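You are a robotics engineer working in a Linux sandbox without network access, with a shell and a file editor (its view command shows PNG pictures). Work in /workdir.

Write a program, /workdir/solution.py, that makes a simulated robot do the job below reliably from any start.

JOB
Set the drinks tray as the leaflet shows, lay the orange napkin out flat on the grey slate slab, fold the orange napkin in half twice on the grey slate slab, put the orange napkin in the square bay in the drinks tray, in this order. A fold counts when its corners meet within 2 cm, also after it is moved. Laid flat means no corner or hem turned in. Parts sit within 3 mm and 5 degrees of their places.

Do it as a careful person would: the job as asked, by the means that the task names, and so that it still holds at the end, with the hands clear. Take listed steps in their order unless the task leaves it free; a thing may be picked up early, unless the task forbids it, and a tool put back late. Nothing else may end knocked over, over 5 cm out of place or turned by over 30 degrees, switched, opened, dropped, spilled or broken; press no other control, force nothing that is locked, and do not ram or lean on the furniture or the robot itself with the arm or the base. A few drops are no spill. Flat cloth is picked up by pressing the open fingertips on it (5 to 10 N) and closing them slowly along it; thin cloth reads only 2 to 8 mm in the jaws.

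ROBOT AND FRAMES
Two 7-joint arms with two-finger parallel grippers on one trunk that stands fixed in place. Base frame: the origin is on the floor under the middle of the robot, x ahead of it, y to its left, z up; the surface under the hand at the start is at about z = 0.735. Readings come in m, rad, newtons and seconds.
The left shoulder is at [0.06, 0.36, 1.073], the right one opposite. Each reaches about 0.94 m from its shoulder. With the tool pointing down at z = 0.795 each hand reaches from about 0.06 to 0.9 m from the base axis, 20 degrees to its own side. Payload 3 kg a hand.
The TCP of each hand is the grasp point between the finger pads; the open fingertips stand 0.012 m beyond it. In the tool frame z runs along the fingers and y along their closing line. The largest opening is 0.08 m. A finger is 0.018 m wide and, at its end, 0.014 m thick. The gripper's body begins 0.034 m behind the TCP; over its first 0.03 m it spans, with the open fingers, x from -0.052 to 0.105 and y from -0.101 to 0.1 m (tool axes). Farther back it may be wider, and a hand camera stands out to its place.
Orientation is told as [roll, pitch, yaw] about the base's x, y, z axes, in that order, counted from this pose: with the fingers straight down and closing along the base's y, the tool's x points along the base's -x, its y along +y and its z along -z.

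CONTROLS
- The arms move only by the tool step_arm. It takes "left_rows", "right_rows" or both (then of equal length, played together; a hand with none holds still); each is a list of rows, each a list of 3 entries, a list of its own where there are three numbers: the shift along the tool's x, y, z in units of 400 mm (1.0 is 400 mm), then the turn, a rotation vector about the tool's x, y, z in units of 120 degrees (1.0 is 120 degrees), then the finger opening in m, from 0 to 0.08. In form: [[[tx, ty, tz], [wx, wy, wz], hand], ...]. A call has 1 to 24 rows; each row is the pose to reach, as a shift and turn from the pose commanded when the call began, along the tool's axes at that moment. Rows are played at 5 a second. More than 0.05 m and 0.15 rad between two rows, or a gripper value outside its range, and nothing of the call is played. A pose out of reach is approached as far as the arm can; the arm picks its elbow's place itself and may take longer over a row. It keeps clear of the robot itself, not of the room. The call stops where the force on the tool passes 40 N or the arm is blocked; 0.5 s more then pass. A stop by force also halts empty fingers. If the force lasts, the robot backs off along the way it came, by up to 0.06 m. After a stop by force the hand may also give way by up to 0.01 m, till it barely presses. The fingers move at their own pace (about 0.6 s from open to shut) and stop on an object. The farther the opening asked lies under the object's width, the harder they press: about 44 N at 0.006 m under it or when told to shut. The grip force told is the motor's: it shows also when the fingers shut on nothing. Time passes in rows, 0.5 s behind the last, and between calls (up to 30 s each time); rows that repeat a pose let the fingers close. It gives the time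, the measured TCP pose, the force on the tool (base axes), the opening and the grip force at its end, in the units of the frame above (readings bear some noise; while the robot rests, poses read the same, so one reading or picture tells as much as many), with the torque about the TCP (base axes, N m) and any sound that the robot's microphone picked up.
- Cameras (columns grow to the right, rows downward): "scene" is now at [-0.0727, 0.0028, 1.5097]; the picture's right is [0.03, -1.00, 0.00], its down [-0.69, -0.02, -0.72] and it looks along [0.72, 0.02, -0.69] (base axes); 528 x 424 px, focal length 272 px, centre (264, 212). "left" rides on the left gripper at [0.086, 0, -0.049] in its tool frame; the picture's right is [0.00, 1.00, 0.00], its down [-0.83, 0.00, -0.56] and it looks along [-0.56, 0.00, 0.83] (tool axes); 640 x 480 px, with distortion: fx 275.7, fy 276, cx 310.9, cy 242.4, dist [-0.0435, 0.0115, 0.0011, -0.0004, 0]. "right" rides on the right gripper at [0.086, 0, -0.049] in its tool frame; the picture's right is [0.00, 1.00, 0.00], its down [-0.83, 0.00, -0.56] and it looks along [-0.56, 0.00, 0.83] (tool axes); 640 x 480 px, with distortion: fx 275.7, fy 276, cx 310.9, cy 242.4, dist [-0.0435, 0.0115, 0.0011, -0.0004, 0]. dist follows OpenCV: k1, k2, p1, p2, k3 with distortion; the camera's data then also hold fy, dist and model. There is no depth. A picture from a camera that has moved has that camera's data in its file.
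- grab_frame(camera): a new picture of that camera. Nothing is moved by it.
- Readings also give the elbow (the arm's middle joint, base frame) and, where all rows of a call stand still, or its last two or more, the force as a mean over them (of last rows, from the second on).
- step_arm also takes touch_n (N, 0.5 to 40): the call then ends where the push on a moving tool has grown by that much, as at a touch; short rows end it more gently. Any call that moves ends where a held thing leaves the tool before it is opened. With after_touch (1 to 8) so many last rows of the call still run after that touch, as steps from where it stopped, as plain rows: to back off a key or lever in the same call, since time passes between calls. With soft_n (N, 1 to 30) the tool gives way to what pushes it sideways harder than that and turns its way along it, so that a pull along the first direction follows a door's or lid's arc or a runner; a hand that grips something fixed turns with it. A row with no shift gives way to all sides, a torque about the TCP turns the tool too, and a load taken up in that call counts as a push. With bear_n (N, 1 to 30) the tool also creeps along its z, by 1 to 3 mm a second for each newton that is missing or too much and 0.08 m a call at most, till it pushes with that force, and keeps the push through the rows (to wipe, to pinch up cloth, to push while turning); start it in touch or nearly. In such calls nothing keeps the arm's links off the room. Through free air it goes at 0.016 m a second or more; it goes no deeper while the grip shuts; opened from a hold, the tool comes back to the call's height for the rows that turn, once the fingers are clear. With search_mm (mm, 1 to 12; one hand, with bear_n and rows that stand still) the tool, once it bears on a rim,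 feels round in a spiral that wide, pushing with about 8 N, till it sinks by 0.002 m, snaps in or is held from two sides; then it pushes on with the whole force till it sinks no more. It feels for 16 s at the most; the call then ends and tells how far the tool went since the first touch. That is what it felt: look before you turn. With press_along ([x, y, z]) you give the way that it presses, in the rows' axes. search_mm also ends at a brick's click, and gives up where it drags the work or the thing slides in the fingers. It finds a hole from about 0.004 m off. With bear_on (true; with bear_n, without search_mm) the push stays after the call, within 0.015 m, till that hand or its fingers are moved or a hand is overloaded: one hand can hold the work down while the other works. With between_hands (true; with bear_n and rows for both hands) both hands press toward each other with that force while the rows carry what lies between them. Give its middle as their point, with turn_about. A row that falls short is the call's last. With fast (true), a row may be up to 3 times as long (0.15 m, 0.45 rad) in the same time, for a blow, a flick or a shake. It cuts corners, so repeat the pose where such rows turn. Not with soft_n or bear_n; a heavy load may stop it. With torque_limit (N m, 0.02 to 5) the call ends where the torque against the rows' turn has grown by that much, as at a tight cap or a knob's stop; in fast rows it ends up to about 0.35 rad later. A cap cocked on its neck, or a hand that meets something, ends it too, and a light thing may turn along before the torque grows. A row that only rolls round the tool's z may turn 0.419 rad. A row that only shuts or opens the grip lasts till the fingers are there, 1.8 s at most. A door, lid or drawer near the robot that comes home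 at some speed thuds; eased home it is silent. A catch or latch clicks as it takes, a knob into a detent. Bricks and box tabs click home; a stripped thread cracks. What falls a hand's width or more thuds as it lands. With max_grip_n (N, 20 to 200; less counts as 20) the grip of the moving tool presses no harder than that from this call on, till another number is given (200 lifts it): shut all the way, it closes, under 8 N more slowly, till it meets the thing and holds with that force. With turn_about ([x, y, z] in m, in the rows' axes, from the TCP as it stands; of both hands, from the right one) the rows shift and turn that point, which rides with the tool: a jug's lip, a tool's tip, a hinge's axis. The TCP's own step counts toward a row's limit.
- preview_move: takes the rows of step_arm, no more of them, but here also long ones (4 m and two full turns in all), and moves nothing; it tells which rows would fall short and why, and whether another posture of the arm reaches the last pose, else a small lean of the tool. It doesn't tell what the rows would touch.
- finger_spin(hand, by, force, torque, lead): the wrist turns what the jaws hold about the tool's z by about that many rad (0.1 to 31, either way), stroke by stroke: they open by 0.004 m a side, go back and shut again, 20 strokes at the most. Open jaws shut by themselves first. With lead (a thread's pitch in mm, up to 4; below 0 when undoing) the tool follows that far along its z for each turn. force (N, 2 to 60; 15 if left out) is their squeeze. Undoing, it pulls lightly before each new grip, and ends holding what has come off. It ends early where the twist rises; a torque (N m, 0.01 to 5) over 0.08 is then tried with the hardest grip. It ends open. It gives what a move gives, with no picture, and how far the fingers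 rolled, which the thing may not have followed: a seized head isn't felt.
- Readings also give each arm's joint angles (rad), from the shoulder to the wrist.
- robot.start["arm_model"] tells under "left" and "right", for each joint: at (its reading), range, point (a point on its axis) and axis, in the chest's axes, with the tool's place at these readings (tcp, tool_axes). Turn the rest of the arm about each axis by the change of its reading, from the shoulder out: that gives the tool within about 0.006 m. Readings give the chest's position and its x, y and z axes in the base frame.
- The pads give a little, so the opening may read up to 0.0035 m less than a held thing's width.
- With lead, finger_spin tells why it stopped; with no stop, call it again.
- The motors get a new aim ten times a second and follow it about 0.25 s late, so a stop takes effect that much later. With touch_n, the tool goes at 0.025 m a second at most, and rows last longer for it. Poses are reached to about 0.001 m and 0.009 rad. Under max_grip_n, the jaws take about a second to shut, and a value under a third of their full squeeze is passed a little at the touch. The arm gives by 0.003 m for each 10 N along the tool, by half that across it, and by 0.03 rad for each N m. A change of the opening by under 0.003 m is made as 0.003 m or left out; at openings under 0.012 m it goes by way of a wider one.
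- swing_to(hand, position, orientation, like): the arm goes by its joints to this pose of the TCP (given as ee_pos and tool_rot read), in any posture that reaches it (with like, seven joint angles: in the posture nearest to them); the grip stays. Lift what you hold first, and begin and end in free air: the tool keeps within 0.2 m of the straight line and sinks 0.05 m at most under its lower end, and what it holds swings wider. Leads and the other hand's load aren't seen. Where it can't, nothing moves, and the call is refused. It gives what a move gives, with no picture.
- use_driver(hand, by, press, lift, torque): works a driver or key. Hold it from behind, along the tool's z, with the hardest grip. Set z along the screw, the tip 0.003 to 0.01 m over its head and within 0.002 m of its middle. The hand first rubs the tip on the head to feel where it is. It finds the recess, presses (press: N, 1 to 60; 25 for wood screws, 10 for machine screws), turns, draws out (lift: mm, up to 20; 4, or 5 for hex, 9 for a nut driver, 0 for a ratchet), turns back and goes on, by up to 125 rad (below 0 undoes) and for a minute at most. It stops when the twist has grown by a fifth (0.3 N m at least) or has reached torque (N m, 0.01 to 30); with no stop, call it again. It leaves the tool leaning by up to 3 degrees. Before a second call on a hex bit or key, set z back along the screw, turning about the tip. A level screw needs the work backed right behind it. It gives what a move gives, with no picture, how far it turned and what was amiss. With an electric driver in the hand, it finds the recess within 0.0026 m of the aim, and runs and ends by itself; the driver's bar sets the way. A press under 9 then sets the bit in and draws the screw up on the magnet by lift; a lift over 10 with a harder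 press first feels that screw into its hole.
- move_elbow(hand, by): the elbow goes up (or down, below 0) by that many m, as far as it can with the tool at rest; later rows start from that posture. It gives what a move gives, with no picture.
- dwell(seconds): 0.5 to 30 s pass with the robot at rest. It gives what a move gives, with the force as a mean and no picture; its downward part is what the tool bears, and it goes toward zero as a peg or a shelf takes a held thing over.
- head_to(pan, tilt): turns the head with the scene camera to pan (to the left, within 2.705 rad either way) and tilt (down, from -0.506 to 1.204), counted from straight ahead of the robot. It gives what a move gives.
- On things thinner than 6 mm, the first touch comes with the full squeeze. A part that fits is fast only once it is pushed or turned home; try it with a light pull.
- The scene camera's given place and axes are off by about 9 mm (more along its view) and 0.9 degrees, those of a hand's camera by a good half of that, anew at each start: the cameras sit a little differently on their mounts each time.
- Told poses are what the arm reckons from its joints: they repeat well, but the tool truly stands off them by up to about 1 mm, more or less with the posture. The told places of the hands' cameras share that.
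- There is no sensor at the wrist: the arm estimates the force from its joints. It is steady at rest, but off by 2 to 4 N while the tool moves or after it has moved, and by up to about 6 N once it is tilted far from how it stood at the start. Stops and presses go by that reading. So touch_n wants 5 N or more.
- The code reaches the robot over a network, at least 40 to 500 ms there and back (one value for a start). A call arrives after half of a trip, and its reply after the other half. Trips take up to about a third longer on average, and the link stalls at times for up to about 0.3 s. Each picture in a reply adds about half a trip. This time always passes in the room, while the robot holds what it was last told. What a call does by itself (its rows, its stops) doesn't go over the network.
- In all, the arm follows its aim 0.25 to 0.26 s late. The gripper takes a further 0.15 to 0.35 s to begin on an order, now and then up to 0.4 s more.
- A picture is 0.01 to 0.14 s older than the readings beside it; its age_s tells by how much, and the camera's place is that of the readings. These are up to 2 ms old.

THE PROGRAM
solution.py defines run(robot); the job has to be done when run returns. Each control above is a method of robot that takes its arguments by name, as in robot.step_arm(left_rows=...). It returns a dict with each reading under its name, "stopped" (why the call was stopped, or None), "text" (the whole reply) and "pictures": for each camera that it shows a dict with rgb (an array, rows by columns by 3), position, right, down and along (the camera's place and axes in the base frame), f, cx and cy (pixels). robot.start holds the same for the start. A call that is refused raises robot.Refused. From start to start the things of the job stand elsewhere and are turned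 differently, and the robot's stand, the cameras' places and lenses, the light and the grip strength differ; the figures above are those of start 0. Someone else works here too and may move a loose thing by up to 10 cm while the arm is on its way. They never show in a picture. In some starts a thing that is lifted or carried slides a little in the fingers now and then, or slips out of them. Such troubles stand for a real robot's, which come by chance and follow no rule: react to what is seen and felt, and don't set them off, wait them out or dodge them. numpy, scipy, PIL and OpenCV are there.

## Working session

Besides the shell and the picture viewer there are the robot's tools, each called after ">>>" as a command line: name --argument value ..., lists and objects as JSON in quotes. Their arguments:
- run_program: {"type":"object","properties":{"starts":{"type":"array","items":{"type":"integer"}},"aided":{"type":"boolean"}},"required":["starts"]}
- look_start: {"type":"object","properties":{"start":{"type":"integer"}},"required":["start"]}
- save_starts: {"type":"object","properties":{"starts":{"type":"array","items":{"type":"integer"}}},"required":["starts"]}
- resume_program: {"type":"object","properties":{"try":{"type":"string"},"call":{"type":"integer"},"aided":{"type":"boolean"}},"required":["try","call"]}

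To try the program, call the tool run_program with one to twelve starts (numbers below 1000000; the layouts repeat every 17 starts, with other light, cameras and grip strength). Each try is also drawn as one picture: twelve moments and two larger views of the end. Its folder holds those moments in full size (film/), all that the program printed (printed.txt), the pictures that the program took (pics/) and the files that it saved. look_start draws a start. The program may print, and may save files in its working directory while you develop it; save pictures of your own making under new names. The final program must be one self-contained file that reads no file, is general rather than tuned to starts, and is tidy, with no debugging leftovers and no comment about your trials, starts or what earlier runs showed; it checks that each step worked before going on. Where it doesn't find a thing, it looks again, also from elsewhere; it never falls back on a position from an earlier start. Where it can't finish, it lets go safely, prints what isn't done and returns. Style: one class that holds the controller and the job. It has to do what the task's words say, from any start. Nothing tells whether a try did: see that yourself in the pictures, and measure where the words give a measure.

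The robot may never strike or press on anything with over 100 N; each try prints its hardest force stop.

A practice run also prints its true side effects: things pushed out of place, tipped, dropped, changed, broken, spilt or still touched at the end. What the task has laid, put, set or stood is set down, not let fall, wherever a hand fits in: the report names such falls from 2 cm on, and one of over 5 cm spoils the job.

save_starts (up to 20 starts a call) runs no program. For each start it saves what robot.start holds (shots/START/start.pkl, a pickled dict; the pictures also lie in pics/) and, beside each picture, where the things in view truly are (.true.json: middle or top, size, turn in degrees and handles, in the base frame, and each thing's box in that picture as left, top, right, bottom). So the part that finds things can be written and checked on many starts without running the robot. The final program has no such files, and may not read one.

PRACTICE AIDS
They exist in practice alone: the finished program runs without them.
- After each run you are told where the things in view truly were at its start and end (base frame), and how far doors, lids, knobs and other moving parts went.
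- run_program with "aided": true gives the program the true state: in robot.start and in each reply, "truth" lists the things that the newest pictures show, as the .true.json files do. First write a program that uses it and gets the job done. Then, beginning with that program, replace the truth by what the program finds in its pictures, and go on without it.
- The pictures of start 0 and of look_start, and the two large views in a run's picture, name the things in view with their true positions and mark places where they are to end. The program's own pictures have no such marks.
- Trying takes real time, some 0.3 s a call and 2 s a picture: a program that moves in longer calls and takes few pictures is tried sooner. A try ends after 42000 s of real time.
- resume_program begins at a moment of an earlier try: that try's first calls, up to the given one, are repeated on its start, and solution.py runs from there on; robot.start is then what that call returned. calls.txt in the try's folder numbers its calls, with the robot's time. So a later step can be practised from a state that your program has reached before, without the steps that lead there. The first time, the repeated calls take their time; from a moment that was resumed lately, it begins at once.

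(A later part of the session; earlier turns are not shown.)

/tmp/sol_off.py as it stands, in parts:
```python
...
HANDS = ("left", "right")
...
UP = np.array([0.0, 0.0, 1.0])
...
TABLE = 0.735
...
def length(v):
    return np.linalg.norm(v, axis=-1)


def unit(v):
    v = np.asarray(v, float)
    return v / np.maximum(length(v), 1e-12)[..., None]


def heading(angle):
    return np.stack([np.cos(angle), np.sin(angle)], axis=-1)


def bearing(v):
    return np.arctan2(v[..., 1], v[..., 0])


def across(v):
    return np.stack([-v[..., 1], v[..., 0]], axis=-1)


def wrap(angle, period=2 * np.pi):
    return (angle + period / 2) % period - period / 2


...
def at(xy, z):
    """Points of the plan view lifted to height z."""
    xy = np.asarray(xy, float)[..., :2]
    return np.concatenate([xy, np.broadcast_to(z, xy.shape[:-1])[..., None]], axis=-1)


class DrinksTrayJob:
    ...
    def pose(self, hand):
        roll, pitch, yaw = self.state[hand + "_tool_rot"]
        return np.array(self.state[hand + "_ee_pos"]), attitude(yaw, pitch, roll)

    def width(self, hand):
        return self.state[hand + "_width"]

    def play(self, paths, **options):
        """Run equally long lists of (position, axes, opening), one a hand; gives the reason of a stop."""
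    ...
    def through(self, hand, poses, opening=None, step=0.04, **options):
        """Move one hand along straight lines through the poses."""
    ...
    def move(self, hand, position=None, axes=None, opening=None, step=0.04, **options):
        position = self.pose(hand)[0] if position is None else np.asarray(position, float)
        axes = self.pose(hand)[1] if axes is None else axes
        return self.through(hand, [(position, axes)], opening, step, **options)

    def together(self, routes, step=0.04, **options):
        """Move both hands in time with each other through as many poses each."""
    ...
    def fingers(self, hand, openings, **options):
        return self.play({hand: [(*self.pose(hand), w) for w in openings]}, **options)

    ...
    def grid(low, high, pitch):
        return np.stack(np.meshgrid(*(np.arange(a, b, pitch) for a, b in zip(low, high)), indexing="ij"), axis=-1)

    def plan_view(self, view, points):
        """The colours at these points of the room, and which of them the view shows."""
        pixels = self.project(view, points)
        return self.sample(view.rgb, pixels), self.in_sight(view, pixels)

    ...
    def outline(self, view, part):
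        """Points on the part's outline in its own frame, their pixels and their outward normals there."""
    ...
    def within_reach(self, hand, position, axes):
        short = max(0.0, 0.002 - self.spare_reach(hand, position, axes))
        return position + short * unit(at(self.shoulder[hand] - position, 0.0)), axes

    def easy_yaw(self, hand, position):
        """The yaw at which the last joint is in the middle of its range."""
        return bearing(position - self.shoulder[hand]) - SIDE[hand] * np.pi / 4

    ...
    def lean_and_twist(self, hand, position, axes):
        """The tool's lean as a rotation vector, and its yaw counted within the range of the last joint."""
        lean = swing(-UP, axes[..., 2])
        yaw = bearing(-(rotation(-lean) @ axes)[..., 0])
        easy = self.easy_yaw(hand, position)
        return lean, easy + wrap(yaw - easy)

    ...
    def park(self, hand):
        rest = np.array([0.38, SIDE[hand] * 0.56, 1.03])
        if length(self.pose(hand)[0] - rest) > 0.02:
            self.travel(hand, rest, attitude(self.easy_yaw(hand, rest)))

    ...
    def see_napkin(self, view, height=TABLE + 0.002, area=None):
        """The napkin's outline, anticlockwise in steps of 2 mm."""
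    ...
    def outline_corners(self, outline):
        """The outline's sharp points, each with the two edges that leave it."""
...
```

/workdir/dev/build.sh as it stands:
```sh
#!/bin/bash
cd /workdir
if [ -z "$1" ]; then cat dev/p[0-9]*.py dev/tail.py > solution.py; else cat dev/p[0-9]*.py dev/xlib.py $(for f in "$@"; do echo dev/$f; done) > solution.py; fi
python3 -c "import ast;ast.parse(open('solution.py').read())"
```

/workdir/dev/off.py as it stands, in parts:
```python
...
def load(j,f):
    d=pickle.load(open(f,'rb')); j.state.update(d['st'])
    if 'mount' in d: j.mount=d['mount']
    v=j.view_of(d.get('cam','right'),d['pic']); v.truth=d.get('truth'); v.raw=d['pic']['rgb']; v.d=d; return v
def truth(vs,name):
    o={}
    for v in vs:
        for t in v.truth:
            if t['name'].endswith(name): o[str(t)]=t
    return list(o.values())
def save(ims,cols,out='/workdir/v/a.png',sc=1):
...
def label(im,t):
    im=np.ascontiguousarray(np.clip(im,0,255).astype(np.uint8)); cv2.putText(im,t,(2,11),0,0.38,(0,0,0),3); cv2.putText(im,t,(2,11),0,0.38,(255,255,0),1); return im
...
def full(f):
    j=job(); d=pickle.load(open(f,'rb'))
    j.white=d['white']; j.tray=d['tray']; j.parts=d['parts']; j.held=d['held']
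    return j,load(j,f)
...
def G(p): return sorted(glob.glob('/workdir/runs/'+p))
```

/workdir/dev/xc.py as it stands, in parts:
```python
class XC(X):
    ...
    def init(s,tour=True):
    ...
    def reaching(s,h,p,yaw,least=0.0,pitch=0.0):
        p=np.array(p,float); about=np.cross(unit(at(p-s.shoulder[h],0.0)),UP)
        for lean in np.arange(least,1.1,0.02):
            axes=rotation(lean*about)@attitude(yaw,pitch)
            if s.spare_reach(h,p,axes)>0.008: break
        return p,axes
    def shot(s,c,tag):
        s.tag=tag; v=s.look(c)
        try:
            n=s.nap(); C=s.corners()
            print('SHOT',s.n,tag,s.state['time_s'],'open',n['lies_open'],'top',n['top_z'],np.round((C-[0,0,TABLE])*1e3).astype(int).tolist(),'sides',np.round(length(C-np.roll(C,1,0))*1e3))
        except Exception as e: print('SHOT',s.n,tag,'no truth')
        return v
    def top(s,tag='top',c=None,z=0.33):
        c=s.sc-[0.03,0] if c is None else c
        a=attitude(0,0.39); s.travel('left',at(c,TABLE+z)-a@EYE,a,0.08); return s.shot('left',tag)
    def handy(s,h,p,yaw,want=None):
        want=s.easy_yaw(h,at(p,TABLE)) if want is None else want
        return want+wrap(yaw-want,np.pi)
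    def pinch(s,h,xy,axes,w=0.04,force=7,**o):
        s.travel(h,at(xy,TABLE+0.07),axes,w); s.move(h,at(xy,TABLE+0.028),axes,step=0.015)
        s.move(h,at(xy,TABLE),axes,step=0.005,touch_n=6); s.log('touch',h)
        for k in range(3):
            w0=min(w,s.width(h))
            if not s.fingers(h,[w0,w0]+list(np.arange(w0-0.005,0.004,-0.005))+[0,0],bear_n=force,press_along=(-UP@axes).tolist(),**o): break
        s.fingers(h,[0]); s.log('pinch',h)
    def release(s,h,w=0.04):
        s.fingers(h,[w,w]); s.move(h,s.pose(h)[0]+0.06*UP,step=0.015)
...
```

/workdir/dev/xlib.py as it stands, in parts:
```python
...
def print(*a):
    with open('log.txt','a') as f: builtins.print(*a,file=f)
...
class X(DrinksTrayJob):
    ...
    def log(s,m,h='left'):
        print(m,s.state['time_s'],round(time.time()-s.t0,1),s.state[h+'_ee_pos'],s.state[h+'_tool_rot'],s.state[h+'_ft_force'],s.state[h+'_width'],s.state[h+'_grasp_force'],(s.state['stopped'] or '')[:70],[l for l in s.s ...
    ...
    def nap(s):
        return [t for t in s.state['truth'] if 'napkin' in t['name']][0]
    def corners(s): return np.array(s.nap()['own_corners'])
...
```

View /workdir/v/a.png

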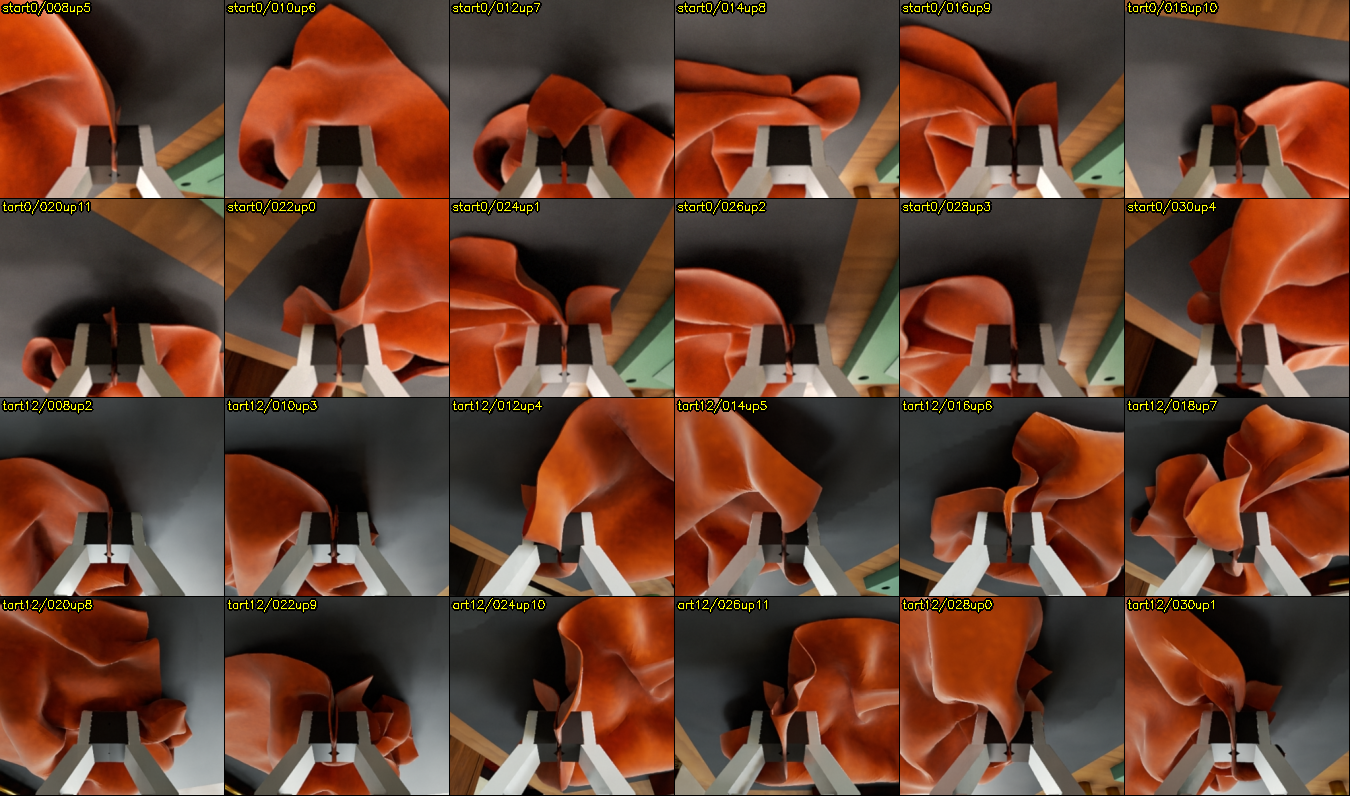

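```bash
cd /workdir
grep "^up" runs/011_start12/log.txt | tail -1 | cut -c1-30; python3 - <<'E'
exec(open('/workdir/dev/off.py').read())
ims=[]
for s in (0,12):
    for f in G(f'011_start{s}/*after*.pkl'):
        j,v=full(f); c=np.array(truth([v],'napkin')[0]['own_corners'][3][:2])
        P=j.grid(c-[0.04,0.12],c+[0.11,0.04],0.0007)[::-1,::-1]; col,seen=j.plan_view(v,at(P,TABLE+0.002))
        ims.append(label(col,f[-19:-4]))
save(ims,6)
E
```

```text
up 408.3 655.2 [0.6292, 0.2455
```

View /workdir/v/a.png

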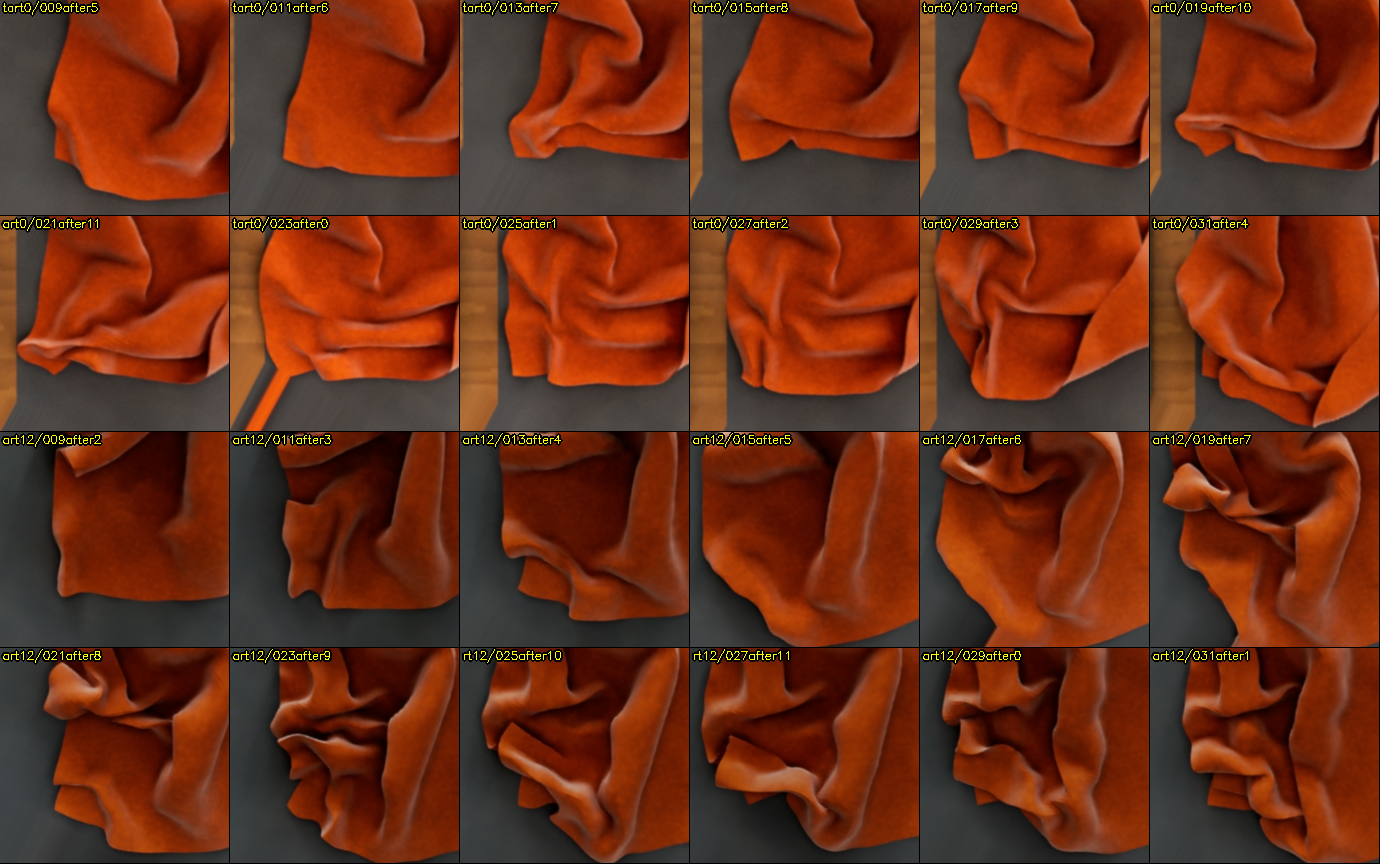

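```bash
cd /workdir
cat >> dev/xc.py <<'E'
    L=0.26
    def mark(s,a,b):
        import glob
        f=glob.glob(f'{s.ntop:03d}*.pkl')[0]; d=pickle.load(open(f,'rb')); d.setdefault('marks',[]).append((a,b)); pickle.dump(d,open(f,'wb'))
    def see(s,tag='top'):
        v=s.top(tag); s.ntop=s.n; n=s.see_napkin(v); C=s.corners(); n.corners=s.outline_corners(n.outline)
        for c in n.corners:
            d=length(C[:,:2]-c.point); c.true=int(d.argmin()) if d.min()<0.012 else None
        s.heap=at(n.outline[::5],TABLE+0.02); n.open=s.nap()['lies_open']
        return n
    def turn_ok(s,h,p,yaw): return abs(wrap(yaw-s.easy_yaw(h,at(p,TABLE))))<2.7
    def corner_pinch(s,h,c,top):
        # top: index of the edge that is to be the top hem
        d=bearing(c.ways[0])+c.angle/2; E=[heading(d-0.785),heading(d+0.785)]
        P=c.point+0.015*E[top]+0.019*E[1-top]; yaw=bearing(E[top])
        if not s.turn_ok(h,P,yaw): yaw+=np.pi
        s.mark(P-0.02*E[1-top],P+0.02*E[1-top])
        s.pinch(h,P,s.reaching(h,at(P,TABLE+0.012),yaw)[1],0.044,5,max_grip_n=20)
        return s.width(h)>0.001
    def edge_pinch(s,h,n,i,want=None):
        o=n.outline; t=unit(o[(i+6)%len(o)]-o[i-6]); P=o[i]+0.019*across(t)
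        s.mark(P-0.02*across(t),P+0.02*across(t))
        s.pinch(h,P,s.reaching(h,at(P,TABLE+0.012),s.handy(h,P,bearing(t),want))[1],0.044,5,max_grip_n=20)
        return s.width(h)>0.001
    def both(s,targets,step=0.025,n=5,**o):
        R={}
        for h in HANDS:
            p0,a0=s.pose(h); y0=s.lean_and_twist(h,p0,a0)[1]; p1,y1=targets[h]; p1=np.array(p1)
            R[h]=[s.reaching(h,p0+(p1-p0)*k,y0+(y1-y0)*k) for k in np.arange(1,n+1)/n]
        return s.together(R,step,**o)
    def lay2(s,most,hang):
        Y={'left':-1.57,'right':1.57}; P={h:s.pose(h)[0] for h in HANDS}; span=min(length((P['left']-P['right'])[:2]),most)
        yl=s.mid[1]+0.115; top=TABLE+hang+0.05
        s.together({h:[(P[h]+0.1*UP,s.pose(h)[1])] for h in HANDS},step=0.02)
        s.both({'left':((0.66,yl,top),Y['left']),'right':((0.66,yl-span,top),Y['right'])})
        s.shot('scene','hang')
        p,a=s.pose('right'); s.move('right',p-[0,most-span+0.001,0],a,step=0.004,touch_n=6)
        for h in HANDS: s.log('stretch',h)
        span=length(s.pose('left')[0]-s.pose('right')[0])-0.004; s.shot('scene','taut')
        s.move('right',[0.66,yl-span,top])
        s.play({h:[(s.pose(h)[0]+[dx,0,0],s.pose(h)[1],0.0) for dx in (-0.04,-0.12,0,0,-0.12,-0.12,0,0,-0.12,-0.12,0,0,0,0,0,0,0)] for h in HANDS},fast=True)
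        s.shot('scene','shaken')
        y={'left':yl,'right':yl-span}
        x0=min(s.mid[0]+0.14,s.shoulder['right'][0]+np.sqrt(0.925**2-(y['right']-s.shoulder['right'][1])**2)); x1=max(0.555,x0-hang-0.05); print('LAY',span,x0,x1)
        s.together({h:[s.reaching(h,p,Y[h]) for p in [(x0-0.06,y[h],top),(x0-0.02,y[h],top),(x0,y[h],top)]+[(x0+k*(x1-x0),y[h],TABLE+0.02+(1-k)*hang) for k in np.linspace(0,1,9)]] for h in HANDS},step=0.02)
    def spread_release(s,h):
        p,a=s.pose(h); s.move(h,at(p,TABLE),a,step=0.003,touch_n=5)
        s.fingers(h,[0.01,0.02,0.03,0.04,0.044],bear_n=4,press_along=(-UP@a).tolist()); s.move(h,s.pose(h)[0]+0.06*UP,step=0.015)
E
cat > dev/x7.py <<'E'
def run(robot):
    s=XC(robot); s.init(); H=np.array([0.56,s.mid[1]-0.115]); L=s.L
    for it in range(5):
        n=s.see(); T=[c for c in n.corners if c.true is not None]
        R=[c for c in T if length(c.point-s.shoulder['right'][:2])<0.83 and c.runs.min()>0.025]
        if R:
            c=max(R,key=lambda c:c.runs.min()); a=c.true; s.park('left')
            if s.corner_pinch('right',c,1): break
            s.release('right'); s.park('right'); continue
        c=max(T or n.corners,key=lambda c:c.runs.max()); k=c.runs.argmax()
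        i=(c.index+int(np.clip(c.runs[k]-0.025,0.02,0.12)/0.002)*(1-2*k))%len(n.outline)
        if not s.edge_pinch('left',n,i): s.release('left'); continue
        u=unit([1,1]); N=H-[0.02,0.05]; p,A=s.pose('left')
        s.through('left',[s.within_reach('left',at(p,1.08),A),(at(N,1.08),A)],step=0.03); s.fingers('left',[0]*5)
        s.shot('scene','hang1'); hang=1.08-s.corners()[:,2].min()
        s.through('left',[(at(N,TABLE+hang+0.02),A),(at(N+hang*u,TABLE+0.03),A),(at(N+(hang+0.01)*u,TABLE+0.02),A)],step=0.02); s.release('left')
    else: return
    p,A=s.pose('right'); s.through('right',[(p+0.02*UP,A),(at(H,p[2]+0.02),A)],step=0.02)
    for it in range(4):
        n=s.see(); r=s.pose('right')[0][:2]
        if n.open>0.85: break
        D=[c for c in n.corners if c.true is not None and (c.true-a)%2 and length(c.point-r)>0.16]
        if D:
            c=max(D,key=lambda c:c.runs.min()); ok=s.corner_pinch('left',c,int(np.argmax(c.ways@(r-c.point)))); most=L-0.02
        else:
            d=length(n.outline-r); ang=bearing(n.outline-r); far=np.flatnonzero((d>min(0.2,d.max()-0.01))&(d<0.27)); i=far[np.abs(ang[far]-bearing(n.centre-r)).argmax()]
            ok=s.edge_pinch('left',n,i,bearing(r-n.outline[i])); most=0.3
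        print('CYCLE',it,bool(D),ok)
        if not ok: s.release('left'); continue
        s.lay2(most,0.245 if D else 0.22); s.spread_release('left')
    s.spread_release('right'); s.park('right'); s.see()
E
dev/build.sh xc.py x7.py
```

```text
(no output)
```

>>> run_program --starts '[0,1,9,10,12]' --aided true

```text
start 0: the program ran to its end; ended at 315 s after 125 calls; force stops 0; side effects: none; picture: runs/012_start0/film.png
truly, at the start (base frame, m): walnut drinks tray middle [0.782, -0.018, 0.746], turned 80.0 degrees; walnut wine decanter middle [0.858, -0.311, 0.799], turned -165.0 degrees; amber glass stopper middle [0.745, -0.262, 0.753], turned -100.0 degrees; green liqueur glass middle [0.532, -0.031, 0.762], turned 97.0 degrees; green liqueur glass middle [0.566, 0.134, 0.762], turned 172.0 degrees; green liqueur glass middle [0.595, -0.088, 0.762], turned -99.0 degrees; green liqueur glass middle [0.598, -0.011, 0.762], turned 92.0 degrees; green liqueur glass middle [0.544, -0.296, 0.762], turned -6.0 degrees; green liqueur glass middle [0.606, -0.21, 0.762], turned -73.0 degrees; yellow olive pot middle [0.63, -0.286, 0.759], turned 2.0 degrees; yellow pot lid middle [0.574, -0.374, 0.75], turned -114.0 degrees; orange napkin middle [0.7, 0.343, 0.751], its own corners [[0.73, 0.403, 0.736], [0.717, 0.276, 0.736], [0.732, 0.311, 0.766], [0.619, 0.429, 0.736]], 31% lying open; grey slate slab top [0.72, 0.313, 0.735], turned 0.0 degrees; square bay in the drinks tray top [0.765, -0.111, 0.743], turned 80.0 degrees; wooden stopper ring middle [0.738, -0.342, 0.743], turned -90.0 degrees
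truly, at the end (base frame, m): walnut drinks tray middle [0.782, -0.018, 0.746], turned 80.0 degrees; walnut wine decanter middle [0.858, -0.311, 0.799], turned -165.0 degrees; amber glass stopper middle [0.745, -0.262, 0.753], turned -100.0 degrees; green liqueur glass middle [0.532, -0.031, 0.762], turned 97.0 degrees; green liqueur glass middle [0.736, 0.098, 0.77], turned 172.0 degrees; green liqueur glass middle [0.595, -0.088, 0.762], turned -99.0 degrees; green liqueur glass middle [0.598, -0.011, 0.762], turned 92.0 degrees; green liqueur glass middle [0.544, -0.296, 0.762], turned -6.0 degrees; green liqueur glass middle [0.606, -0.21, 0.762], turned -73.0 degrees; yellow olive pot middle [0.63, -0.286, 0.759], turned 2.0 degrees; yellow pot lid middle [0.574, -0.374, 0.75], turned -114.0 degrees; orange napkin middle [0.609, 0.344, 0.74], its own corners [[0.741, 0.244, 0.736], [0.564, 0.204, 0.736], [0.56, 0.373, 0.746], [0.675, 0.472, 0.736]], 69% lying open; grey slate slab top [0.72, 0.313, 0.735], turned 0.0 degrees; square bay in the drinks tray top [0.765, -0.111, 0.743], turned 80.0 degrees; brass acorn cap middle [0.785, 0.515, 0.747], turned -90.0 degrees; brass acorn cap middle [0.84, 0.515, 0.747], turned -90.0 degrees

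start 1: the program ran to its end; ended at 326 s after 133 calls; force stops 0; side effects: none; picture: runs/012_start1/film.png
truly, at the start (base frame, m): walnut drinks tray middle [0.784, -0.059, 0.746], turned -89.0 degrees; walnut wine decanter middle [0.973, -0.33, 0.799], turned -107.0 degrees; amber glass stopper middle [0.834, -0.371, 0.754], turned -84.0 degrees; green liqueur glass middle [0.594, 0.109, 0.762], turned 97.0 degrees; green liqueur glass middle [0.589, 0.049, 0.762], turned -99.0 degrees; green liqueur glass middle [0.61, -0.146, 0.762], turned -162.0 degrees; green liqueur glass middle [0.573, -0.317, 0.762], turned 8.0 degrees; green liqueur glass middle [0.806, -0.31, 0.762], turned 171.0 degrees; green liqueur glass middle [0.562, -0.227, 0.762], turned -165.0 degrees; yellow olive pot middle [0.56, -0.058, 0.759], turned 144.0 degrees; yellow pot lid middle [0.657, -0.32, 0.75], turned -22.0 degrees; orange napkin middle [0.666, 0.261, 0.752], its own corners [[0.658, 0.32, 0.736], [0.726, 0.219, 0.736], [0.704, 0.271, 0.776], [0.581, 0.305, 0.735]], 28% lying open; grey slate slab top [0.72, 0.313, 0.735], turned 0.0 degrees; square bay in the drinks tray top [0.782, 0.036, 0.743], turned -89.0 degrees; wooden stopper ring middle [0.834, -0.371, 0.743], turned -84.0 degrees; brass acorn cap middle [0.785, 0.515, 0.747], turned -90.0 degrees
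truly, at the end (base frame, m): walnut drinks tray middle [0.779, -0.062, 0.746], turned -90.0 degrees; walnut wine decanter middle [0.973, -0.33, 0.799], turned -107.0 degrees; amber glass stopper middle [0.834, -0.371, 0.754], turned -84.0 degrees; green liqueur glass middle [0.843, -0.169, 0.77], turned 131.0 degrees; green liqueur glass middle [0.589, 0.049, 0.762], turned -99.0 degrees; green liqueur glass middle [0.61, -0.146, 0.762], turned -162.0 degrees; green liqueur glass middle [0.573, -0.317, 0.762], turned 8.0 degrees; green liqueur glass middle [0.806, -0.31, 0.762], turned 171.0 degrees; green liqueur glass middle [0.562, -0.227, 0.762], turned -165.0 degrees; yellow olive pot middle [0.56, -0.058, 0.759], turned 144.0 degrees; yellow pot lid middle [0.657, -0.32, 0.75], turned -22.0 degrees; orange napkin middle [0.617, 0.258, 0.74], its own corners [[0.542, 0.177, 0.749], [0.728, 0.203, 0.736], [0.701, 0.385, 0.765], [0.508, 0.209, 0.738]], 45% lying open; grey slate slab top [0.72, 0.313, 0.735], turned 0.0 degrees; square bay in the drinks tray top [0.78, 0.033, 0.743], turned -90.0 degrees; brass acorn cap middle [0.785, 0.515, 0.747], turned -90.0 degrees; brass acorn cap middle [0.84, 0.515, 0.747], turned -90.0 degrees

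start 9: the program ran to its end; ended at 247 s after 93 calls; force stops 0; side effects: none; picture: runs/012_start9/film.png
truly, at the start (base frame, m): walnut drinks tray middle [0.803, -0.017, 0.746], turned 87.0 degrees; walnut wine decanter middle [0.884, -0.361, 0.799], turned -11.0 degrees; amber glass stopper middle [0.697, -0.4, 0.753], turned -45.0 degrees; green liqueur glass middle [0.561, 0.101, 0.762], turned -4.0 degrees; green liqueur glass middle [0.64, 0.024, 0.762], turned -141.0 degrees; green liqueur glass middle [0.56, -0.046, 0.762], turned -86.0 degrees; green liqueur glass middle [0.599, -0.128, 0.762], turned 152.0 degrees; green liqueur glass middle [0.615, -0.254, 0.762], turned 70.0 degrees; green liqueur glass middle [0.554, -0.198, 0.762], turned -175.0 degrees; yellow olive pot middle [0.65, -0.333, 0.759], turned -87.0 degrees; yellow pot lid middle [0.566, -0.366, 0.75], turned 29.0 degrees; orange napkin middle [0.692, 0.366, 0.75], its own corners [[0.723, 0.416, 0.736], [0.732, 0.325, 0.748], [0.63, 0.233, 0.736], [0.643, 0.466, 0.736]], 40% lying open; grey slate slab top [0.72, 0.313, 0.735], turned 0.0 degrees; square bay in the drinks tray top [0.798, -0.112, 0.743], turned 87.0 degrees; wooden stopper ring middle [0.738, -0.342, 0.743], turned -90.0 degrees
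truly, at the end (base frame, m): walnut drinks tray middle [0.803, -0.017, 0.746], turned 87.0 degrees; walnut wine decanter middle [0.884, -0.361, 0.799], turned -11.0 degrees; amber glass stopper middle [0.697, -0.4, 0.753], turned -45.0 degrees; green liqueur glass middle [0.745, 0.093, 0.77], turned 2.0 degrees; green liqueur glass middle [0.64, 0.024, 0.762], turned -141.0 degrees; green liqueur glass middle [0.56, -0.046, 0.762], turned -86.0 degrees; green liqueur glass middle [0.599, -0.128, 0.762], turned 152.0 degrees; green liqueur glass middle [0.615, -0.254, 0.762], turned 70.0 degrees; green liqueur glass middle [0.554, -0.198, 0.762], turned -175.0 degrees; yellow olive pot middle [0.65, -0.333, 0.759], turned -87.0 degrees; yellow pot lid middle [0.566, -0.366, 0.75], turned 29.0 degrees; orange napkin middle [0.689, 0.361, 0.748], its own corners [[0.723, 0.416, 0.736], [0.731, 0.32, 0.741], [0.614, 0.219, 0.736], [0.641, 0.466, 0.736]], 44% lying open; grey slate slab top [0.72, 0.313, 0.735], turned 0.0 degrees; square bay in the drinks tray top [0.798, -0.112, 0.743], turned 87.0 degrees; small round cheese middle [0.58, 0.742, 0.756], turned 120.0 degrees; green roof middle [0.645, 0.597, 0.759], turned -90.0 degrees

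start 10: the program ran to its end; ended at 355 s after 127 calls; force stops 0; side effects: none; picture: runs/012_start10/film.png
truly, at the start (base frame, m): walnut drinks tray middle [0.801, -0.05, 0.746], turned -91.0 degrees; walnut wine decanter middle [0.888, -0.373, 0.799], turned 174.0 degrees; amber glass stopper middle [0.852, -0.294, 0.753], turned -105.0 degrees; green liqueur glass middle [0.636, 0.05, 0.762], turned -133.0 degrees; green liqueur glass middle [0.622, -0.015, 0.762], turned -96.0 degrees; green liqueur glass middle [0.533, 0.066, 0.762], turned 41.0 degrees; green liqueur glass middle [0.622, -0.116, 0.762], turned 70.0 degrees; green liqueur glass middle [0.553, -0.155, 0.762], turned 115.0 degrees; green liqueur glass middle [0.907, -0.304, 0.762], turned 174.0 degrees; yellow olive pot middle [0.635, -0.347, 0.759], turned 26.0 degrees; yellow pot lid middle [0.587, -0.241, 0.75], turned 91.0 degrees; orange napkin middle [0.643, 0.247, 0.751], its own corners [[0.661, 0.297, 0.736], [0.706, 0.228, 0.751], [0.694, 0.243, 0.757], [0.561, 0.328, 0.736]], 31% lying open; grey slate slab top [0.72, 0.313, 0.735], turned 0.0 degrees; square bay in the drinks tray top [0.803, 0.045, 0.743], turned -91.0 degrees; wooden stopper ring middle [0.738, -0.342, 0.743], turned -90.0 degrees
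truly, at the end (base frame, m): walnut drinks tray middle [0.801, -0.05, 0.746], turned -91.0 degrees; walnut wine decanter middle [0.888, -0.373, 0.799], turned 174.0 degrees; amber glass stopper middle [0.852, -0.294, 0.753], turned -105.0 degrees; green liqueur glass middle [0.636, 0.05, 0.762], turned -133.0 degrees; green liqueur glass middle [0.622, -0.015, 0.762], turned -96.0 degrees; green liqueur glass middle [0.533, 0.066, 0.762], turned 41.0 degrees; green liqueur glass middle [0.622, -0.116, 0.762], turned 70.0 degrees; green liqueur glass middle [0.553, -0.155, 0.762], turned 115.0 degrees; green liqueur glass middle [0.907, -0.304, 0.762], turned 174.0 degrees; yellow olive pot middle [0.635, -0.347, 0.759], turned 26.0 degrees; yellow pot lid middle [0.587, -0.241, 0.75], turned 91.0 degrees; orange napkin middle [0.627, 0.332, 0.741], its own corners [[0.557, 0.441, 0.737], [0.551, 0.213, 0.763], [0.712, 0.21, 0.736], [0.739, 0.459, 0.736]], 68% lying open; grey slate slab top [0.72, 0.313, 0.735], turned 0.0 degrees; square bay in the drinks tray top [0.803, 0.045, 0.743], turned -91.0 degrees; brass acorn cap middle [0.785, 0.515, 0.747], turned -90.0 degrees; brass acorn cap middle [0.84, 0.515, 0.747], turned -90.0 degrees

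start 12: the program crashed; ended at 144 s after 55 calls; force stops 0; side effects: orange napkin on the floor; picture: runs/012_start12/film.png
truly, at the start (base frame, m): walnut drinks tray middle [0.757, -0.132, 0.746], turned -91.0 degrees; walnut wine decanter middle [0.906, -0.432, 0.799], turned -146.0 degrees; amber glass stopper middle [0.808, -0.366, 0.754], turned -91.0 degrees; green liqueur glass middle [0.605, -0.034, 0.762], turned -47.0 degrees; green liqueur glass middle [0.536, -0.023, 0.762], turned 109.0 degrees; green liqueur glass middle [0.569, -0.122, 0.762], turned -4.0 degrees; green liqueur glass middle [0.565, -0.214, 0.762], turned 117.0 degrees; green liqueur glass middle [0.606, -0.292, 0.762], turned -87.0 degrees; green liqueur glass middle [0.655, -0.38, 0.762], turned -109.0 degrees; yellow olive pot middle [0.652, -0.459, 0.759], turned -99.0 degrees; yellow pot lid middle [0.569, -0.412, 0.75], turned -89.0 degrees; orange napkin middle [0.728, 0.174, 0.75], its own corners [[0.736, 0.236, 0.736], [0.811, 0.16, 0.736], [0.711, 0.05, 0.759], [0.628, 0.253, 0.736]], 42% lying open; grey slate slab top [0.72, 0.213, 0.735], turned 0.0 degrees; square bay in the drinks tray top [0.759, -0.037, 0.743], turned -91.0 degrees; brass acorn cap middle [0.785, 0.415, 0.747], turned -90.0 degrees; green roof middle [0.645, 0.497, 0.759], turned -90.0 degrees
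truly, at the end (base frame, m): walnut drinks tray middle [0.757, -0.132, 0.746], turned -91.0 degrees; amber glass stopper middle [0.808, -0.366, 0.754], turned -91.0 degrees; green liqueur glass middle [0.605, -0.034, 0.762], turned -47.0 degrees; green liqueur glass middle [0.555, 0.052, 0.762], turned 110.0 degrees; green liqueur glass middle [0.569, -0.122, 0.762], turned -4.0 degrees; green liqueur glass middle [0.565, -0.214, 0.762], turned 117.0 degrees; green liqueur glass middle [0.606, -0.292, 0.762], turned -87.0 degrees; green liqueur glass middle [0.655, -0.38, 0.762], turned -109.0 degrees; yellow olive pot middle [0.652, -0.459, 0.759], turned -99.0 degrees; yellow pot lid middle [0.569, -0.412, 0.75], turned -89.0 degrees; orange napkin middle [0.492, 0.055, 0.014], its own corners [[0.373, 0.015, 0.009], [0.59, 0.072, 0.003], [0.552, -0.001, 0.001], [0.476, 0.106, 0.021]], 30% lying open; grey slate slab top [0.72, 0.213, 0.735], turned 0.0 degrees; square bay in the drinks tray top [0.759, -0.037, 0.743], turned -91.0 degrees; brass acorn cap middle [0.785, 0.415, 0.747], turned -90.0 degrees; brass acorn cap middle [0.84, 0.415, 0.747], turned -90.0 degrees; brass acorn cap middle [0.785, 0.465, 0.747], turned -90.0 degrees
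Traceback (most recent call last):
  File "solution.py", line 1333, in run
    n=s.see(); T=[c for c in n.corners if c.true is not None]
  File "solution.py", line 1287, in see
    v=s.top(tag); s.ntop=s.n; n=s.see_napkin(v); C=s.corners(); n.corners=s.outline_corners(n.outline)
                                                                                            ^^^^^^^^^
AttributeError: 'NoneType' object has no attribute 'outline'
```

```bash
cd /workdir
cat > dev/ls.py <<'E'
import sys,re
for r in sys.argv[1:]:
    print('==',r); on=False
    for l in open(f'/workdir/runs/{r}/log.txt'):
        on|=l.startswith('INIT')
        if not on: continue
        w=l.split()
        if w[0]=='SHOT' and 'open' in l:
            C=eval(re.search(r'(\[\[.*\]\])',l).group(1)); print(w[1],w[2],w[5],'z',*[c[2] for c in C],'sides',*re.findall(r'\d+',l.split('sides')[1]))
        elif w[0]=='touch' or 'changed by as' in l and w[0][0]=='!': continue
        elif w[0][0]=='!': print(w[0],re.sub(r'\s+',' ',l.split(']')[0].split('[')[1]),l.split(']',4)[4][-95:].strip())
        elif w[0] in('pinch','stretch'): print(w[0],re.findall(r'\[.*?\]',l)[0 if w[0]=='pinch' else 2].replace(' ',''),*re.findall(r'\] ([\d.]+) ([\d.]+) ',l)[-1],'stop' if 'stopped' in l else '')
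        else: print(re.sub(r'(\.\d{3})\d+',r'\1',l.strip())[:150])
E
python3 dev/ls.py 012_start10 012_start12; python3 dev/cv.py 7 0.5 $(for s in 0 10 1; do ls runs/012_start$s/*top.pkl | tail -7; done) runs/012_start12/*top.pkl $(ls runs/012_start9/*top.pkl | head -3)
```

```text
== 012_start10
INIT [0.72  0.313] [0.72   0.322] 23.3
6 start 0.31 z 1 16 22 1 sides 105 84 20 159
7 top 0.31 z 1 16 22 1 sides 105 84 20 159
pinch [0.5579,0.2566,0.7484] 0.0022 21.1 
8 hang1 0.13 z 109 55 197 312 sides 205 131 142 161
9 top 0.32 z 1 15 41 12 sides 146 124 89 184
pinch [0.6049,0.2102,0.7485] 0.002 21.6 
10 top 0.32 z 1 42 30 9 sides 153 118 70 191
pinch [0.7206,0.3184,0.7484] 0.002 20.5 
CYCLE 0 False True
11 hang 0.24 z 73 279 254 209 sides 194 240 100 175
stretch [-1.2,-3.1,-0.4] 0.002 21.6 stop
stretch [-1.6,4.9,0.9] 0.002 21.1 stop
12 taut 0.2 z 92 279 275 206 sides 198 244 143 190
13 shaken 0.19 z 87 278 278 206 sides 199 244 134 192
LAY 0.252 0.806 0.555
14 top 0.54 z 1 31 1 1 sides 190 220 141 158
pinch [0.7043,0.3196,0.7486] 0.0022 20.2 
CYCLE 1 False True
15 hang 0.12 z 257 278 65 48 sides 210 222 224 210
stretch [0.4,-1.8,0.6] 0.0022 20.6 stop
stretch [0.5,2.8,2.8] 0.002 20.4 stop
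16 taut 0.09 z 256 279 59 46 sides 210 248 221 237
17 shaken 0.13 z 256 277 61 47 sides 210 243 224 233
LAY 0.221 0.783 0.555
18 top 0.66 z 2 34 1 1 sides 205 233 130 246
pinch [0.5531,0.4356,0.7485] 0.0022 21.9 
CYCLE 2 False True
19 hang 0.13 z 259 279 63 49 sides 211 237 221 231
stretch [-1.7,-1.6,0.2] 0.0022 20.9 stop
stretch [0.1,3.6,1.5] 0.002 20.8 stop
20 taut 0.08 z 259 280 63 48 sides 212 250 221 231
21 shaken 0.11 z 259 278 65 48 sides 211 244 222 225
LAY 0.226 0.787 0.555
22 top 0.66 z 2 34 1 1 sides 201 239 145 249
pinch [0.5582,0.4202,0.7486] 0.0115 17.4 
CYCLE 3 False True
23 hang 0.12 z 260 279 57 80 sides 181 236 225 238
stretch [0.4,-1.9,1.5] 0.0112 18.2 stop
stretch [-0.5,2.5,1.0] 0.002 20.2 stop
24 taut 0.09 z 259 279 58 78 sides 182 250 223 245
25 shaken 0.11 z 259 278 56 78 sides 182 244 224 244
LAY 0.217 0.780 0.555
26 top 0.68 z 2 28 1 1 sides 183 230 163 250
== 012_start12
INIT [0.72  0.213] [0.72  0.232] 61.3
12 start 0.42 z 1 1 24 1 sides 109 107 150 221
13 top 0.42 z 1 1 24 1 sides 109 107 150 221
pinch [0.6352,0.1747,0.7484] 0.0111 22.2 
14 hang1 0.13 z 96 64 173 316 sides 222 88 166 165
!left -205.8 -205.3 293.  s the arm can: row 3 (row 3: the arm would meet the other arm; short by 0.012 m and 0.0 rad)']
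15 top 0.22 z -7 4 36 1 sides 63 122 124 144
pinch [0.5339,0.1824,0.7495] 0.0021 21.7 
16 hang1 0.16 z 140 34 135 317 sides 207 158 136 193
!left -226.7 -225.9 319.9 s the arm can: row 1 (row 1: the arm would meet the other arm; short by 0.009 m and 0.0 rad)']
17 top 0.3 z -726 -732 -734 -714 sides 138 224 82 133
```

View /workdir/v/a.png

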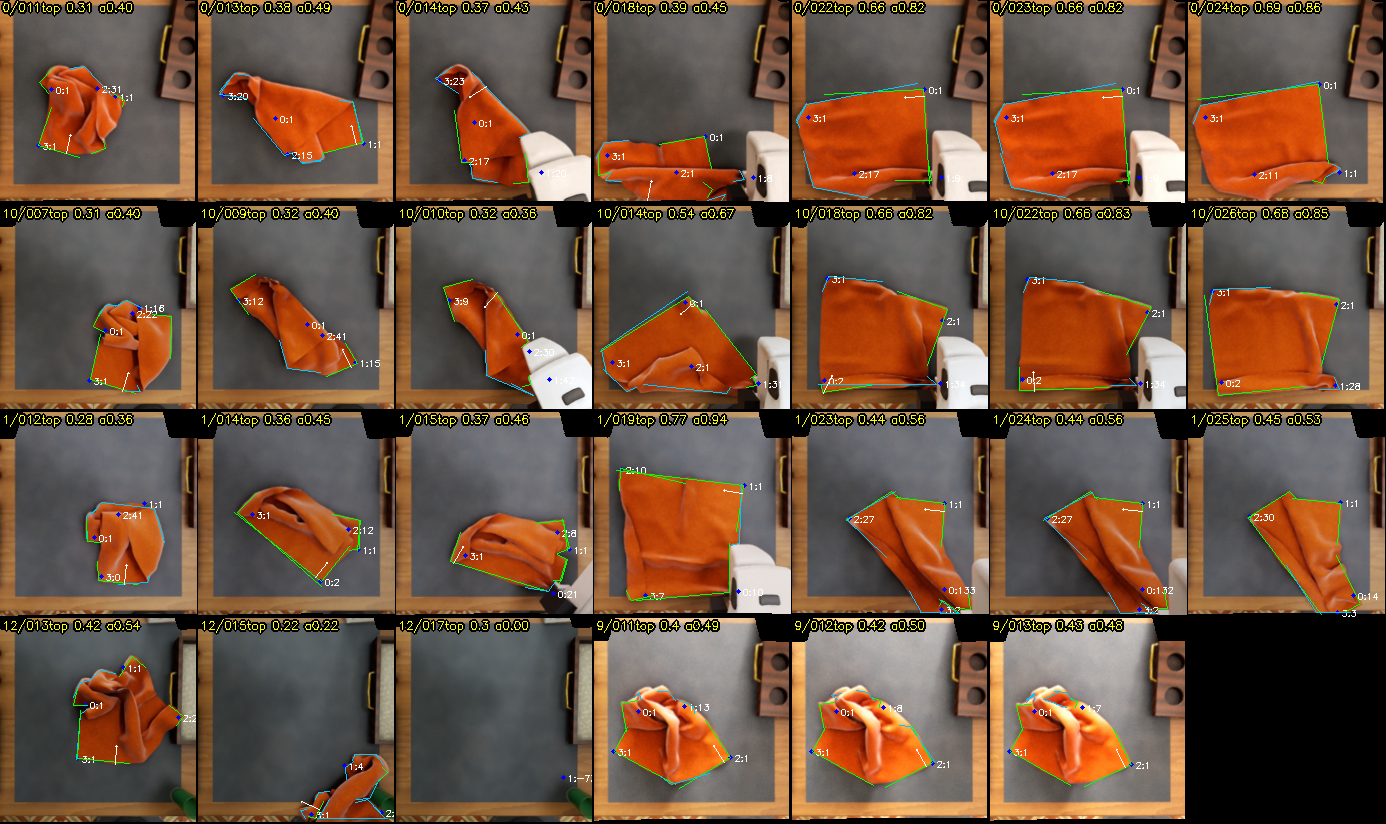

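```bash
cd /workdir
python3 dev/ls.py 012_start9 | tail -8 | cut -c1-150;  python3 dev/ls.py 012_start0 012_start1 | grep -v "shaken\|^stretch\| hang " | cut -c1-140
```

```text
12 top 0.42 z 1 8 1 1 sides 95 94 149 243
pinch [0.6292,0.2464,0.7507] 0.0 25.9 
13 top 0.43 z 1 7 1 1 sides 95 95 150 246
pinch [0.6278,0.2449,0.7506] 0.0 20.1 
14 top 0.43 z 1 6 1 1 sides 95 95 152 247
pinch [0.6275,0.2429,0.7507] 0.0 24.7 
15 top 0.43 z 1 6 1 1 sides 95 95 154 247
pinch [0.6258,0.2425,0.7504] 0.0 25.0 
== 012_start0
INIT [0.72  0.313] [0.72   0.346] 49.7
10 start 0.31 z 1 1 31 1 sides 114 128 48 166
11 top 0.31 z 1 1 31 1 sides 114 128 48 166
pinch [0.6213,0.3692,0.7484] 0.0022 18.4 
12 hang1 0.13 z 102 42 191 329 sides 231 98 190 201
13 top 0.38 z 1 1 15 20 sides 116 183 154 175
pinch [0.6388,0.1947,0.7485] 0.002 23.1 
14 top 0.37 z 1 20 17 23 sides 110 168 156 166
pinch [0.7253,0.3431,0.7513] 0.0024 22.6 
CYCLE 0 False True
16 taut 0.21 z 110 254 187 222 sides 186 223 195 134
LAY 0.257 0.792 0.555
18 top 0.39 z 1 8 1 1 sides 199 128 154 142
pinch [0.5281,0.3958,0.7491] 0.0024 23.3 
CYCLE 1 False True
20 taut 0.14 z 58 254 251 124 sides 212 212 199 148
LAY 0.238 0.777 0.555
22 top 0.66 z 1 9 17 1 sides 239 179 175 145
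!left -0.8 -0. 56.5 s the arm can: row 9 (row 9: the arm would meet the other arm; short by 0.011 m and 0.0 rad)']
!left -0.7 0.1 98.5 s the arm can: row 1 (row 1: the arm would meet the other arm; short by 0.014 m and 0.0 rad)']
!left  -0.7 0.1 126.5 s the arm can: row 1 (row 1: the arm would meet the other arm; short by 0.041 m and 0.0 rad)']
!left  0.2 -0.2 -8.8 the arm can: row 4 (row 4: the arm would meet the robot's body; short by 0.0 m and 0.0 rad)"]
pinch [0.714,0.2611,0.8527] 0.0 34.3 
CYCLE 2 True False
23 top 0.66 z 1 9 17 1 sides 239 179 174 146
!left  0.6 -1. 50.4 s the arm can: row 9 (row 9: the arm would meet the other arm; short by 0.004 m and 0.0 rad)']
!left  0.6 -0.6 92.8 s the arm can: row 1 (row 1: the arm would meet the other arm; short by 0.013 m and 0.0 rad)']
!left  0.6 -0.6 120.7 as the arm can: row 1 (row 1: the arm would meet the other arm; short by 0.04 m and 0.0 rad)']
!left -0.4 0.3 -1.9 the arm can: row 1 (row 1: the arm would meet the robot's body; short by 0.0 m and 0.0 rad)"]
pinch [0.7146,0.2611,0.8538] 0.0004 0.1 
CYCLE 3 True False
24 top 0.69 z 1 1 11 1 sides 237 181 169 152
== 012_start1
INIT [0.72  0.313] [0.72  0.317] 67.9
11 start 0.28 z 1 1 41 0 sides 78 122 69 134
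12 top 0.28 z 1 1 41 0 sides 78 122 69 134
pinch [0.5847,0.2576,0.7484] 0.002 19.7 
13 hang1 0.14 z 106 45 192 335 sides 238 118 190 188
14 top 0.36 z 2 1 12 1 sides 191 101 46 195
pinch [0.5945,0.2624,0.7491] 0.0092 17.0 
15 top 0.37 z 21 1 8 1 sides 193 95 42 191
pinch [0.623,0.3843,0.749] 0.0027 18.5 
CYCLE 0 False True
17 taut 0.08 z 261 35 21 279 sides 201 227 199 262
LAY 0.199 0.770 0.555
19 top 0.77 z 10 1 10 7 sides 186 213 248 258
pinch [0.7498,0.2308,0.7483] 0.0105 19.0 
CYCLE 1 True True
!left  83.5 -188.5 -172.1 s the arm can: row 1 (row 1: the arm would meet the other arm; short by 0.011 m and 0.0 rad)']
!right -103.7 -4.9 -173.5 s the arm can: row 1 (row 1: the arm would meet the other arm; short by 0.011 m and 0.0 rad)']
!right  0. 26.7 0.6 s the arm can: row 6 (row 6: the arm would meet the other arm; short by 0.003 m and 0.0 rad)']
21 taut 0.63 z 121 110 15 8 sides 182 212 188 261
!right -103.7 -33.4 -173.1 s the arm can: row 1 (row 1: the arm would meet the other arm; short by 0.034 m and 0.0 rad)']
LAY 0.185 0.758 0.555
!left  181.4 -157.9 120.8 the arm can: row 1 (row 1: the arm would meet the other arm; short by 0.014 m and 0.035 rad)']
!right  3.3 -32.8 104.4 the arm can: row 1 (row 1: the arm would meet the other arm; short by 0.014 m and 0.035 rad)']
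!left  -0.1 0.6 134.5 s the arm can: row 1 (row 1: the arm would meet the other arm; short by 0.034 m and 0.0 rad)']
!left -0.1 0. 0.  the arm can: row 1 (row 1: the arm would meet the robot's body; short by 0.0 m and 0.0 rad)"]
23 top 0.44 z 133 1 27 2 sides 137 218 195 261
!left  -0.2 -0.1 164.1 s the arm can: row 6 (row 6: the arm would meet the other arm; short by 0.004 m and 0.0 rad)']
!left  -0.3 -0.5 205.7 s the arm can: row 1 (row 1: the arm would meet the other arm; short by 0.015 m and 0.0 rad)']
!left  -0.3 -0.5 233.8 s the arm can: row 1 (row 1: the arm would meet the other arm; short by 0.047 m and 0.0 rad)']
!left -0.3 -0.5 -4.6 the arm can: row 4 (row 4: the arm would meet the robot's body; short by 0.0 m and 0.0 rad)"]
pinch [0.7118,0.2221,0.9642] 0.0 22.4 
CYCLE 2 True False
24 top 0.44 z 132 1 27 2 sides 136 217 195 261
!left  0.4 -0.3 165.3 s the arm can: row 6 (row 6: the arm would meet the other arm; short by 0.006 m and 0.0 rad)']
!left  0.4 -0.2 206.1 s the arm can: row 1 (row 1: the arm would meet the other arm; short by 0.014 m and 0.0 rad)']
!left  0.4 -0.2 234.2 s the arm can: row 1 (row 1: the arm would meet the other arm; short by 0.047 m and 0.0 rad)']
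!left  0.1 -0.3 -4.  the arm can: row 2 (row 2: the arm would meet the robot's body; short by 0.0 m and 0.0 rad)"]
pinch [0.7134,0.2233,0.9652] 0.0 0.0 
CYCLE 3 True False
25 top 0.45 z 14 1 30 3 sides 48 188 186 263
```

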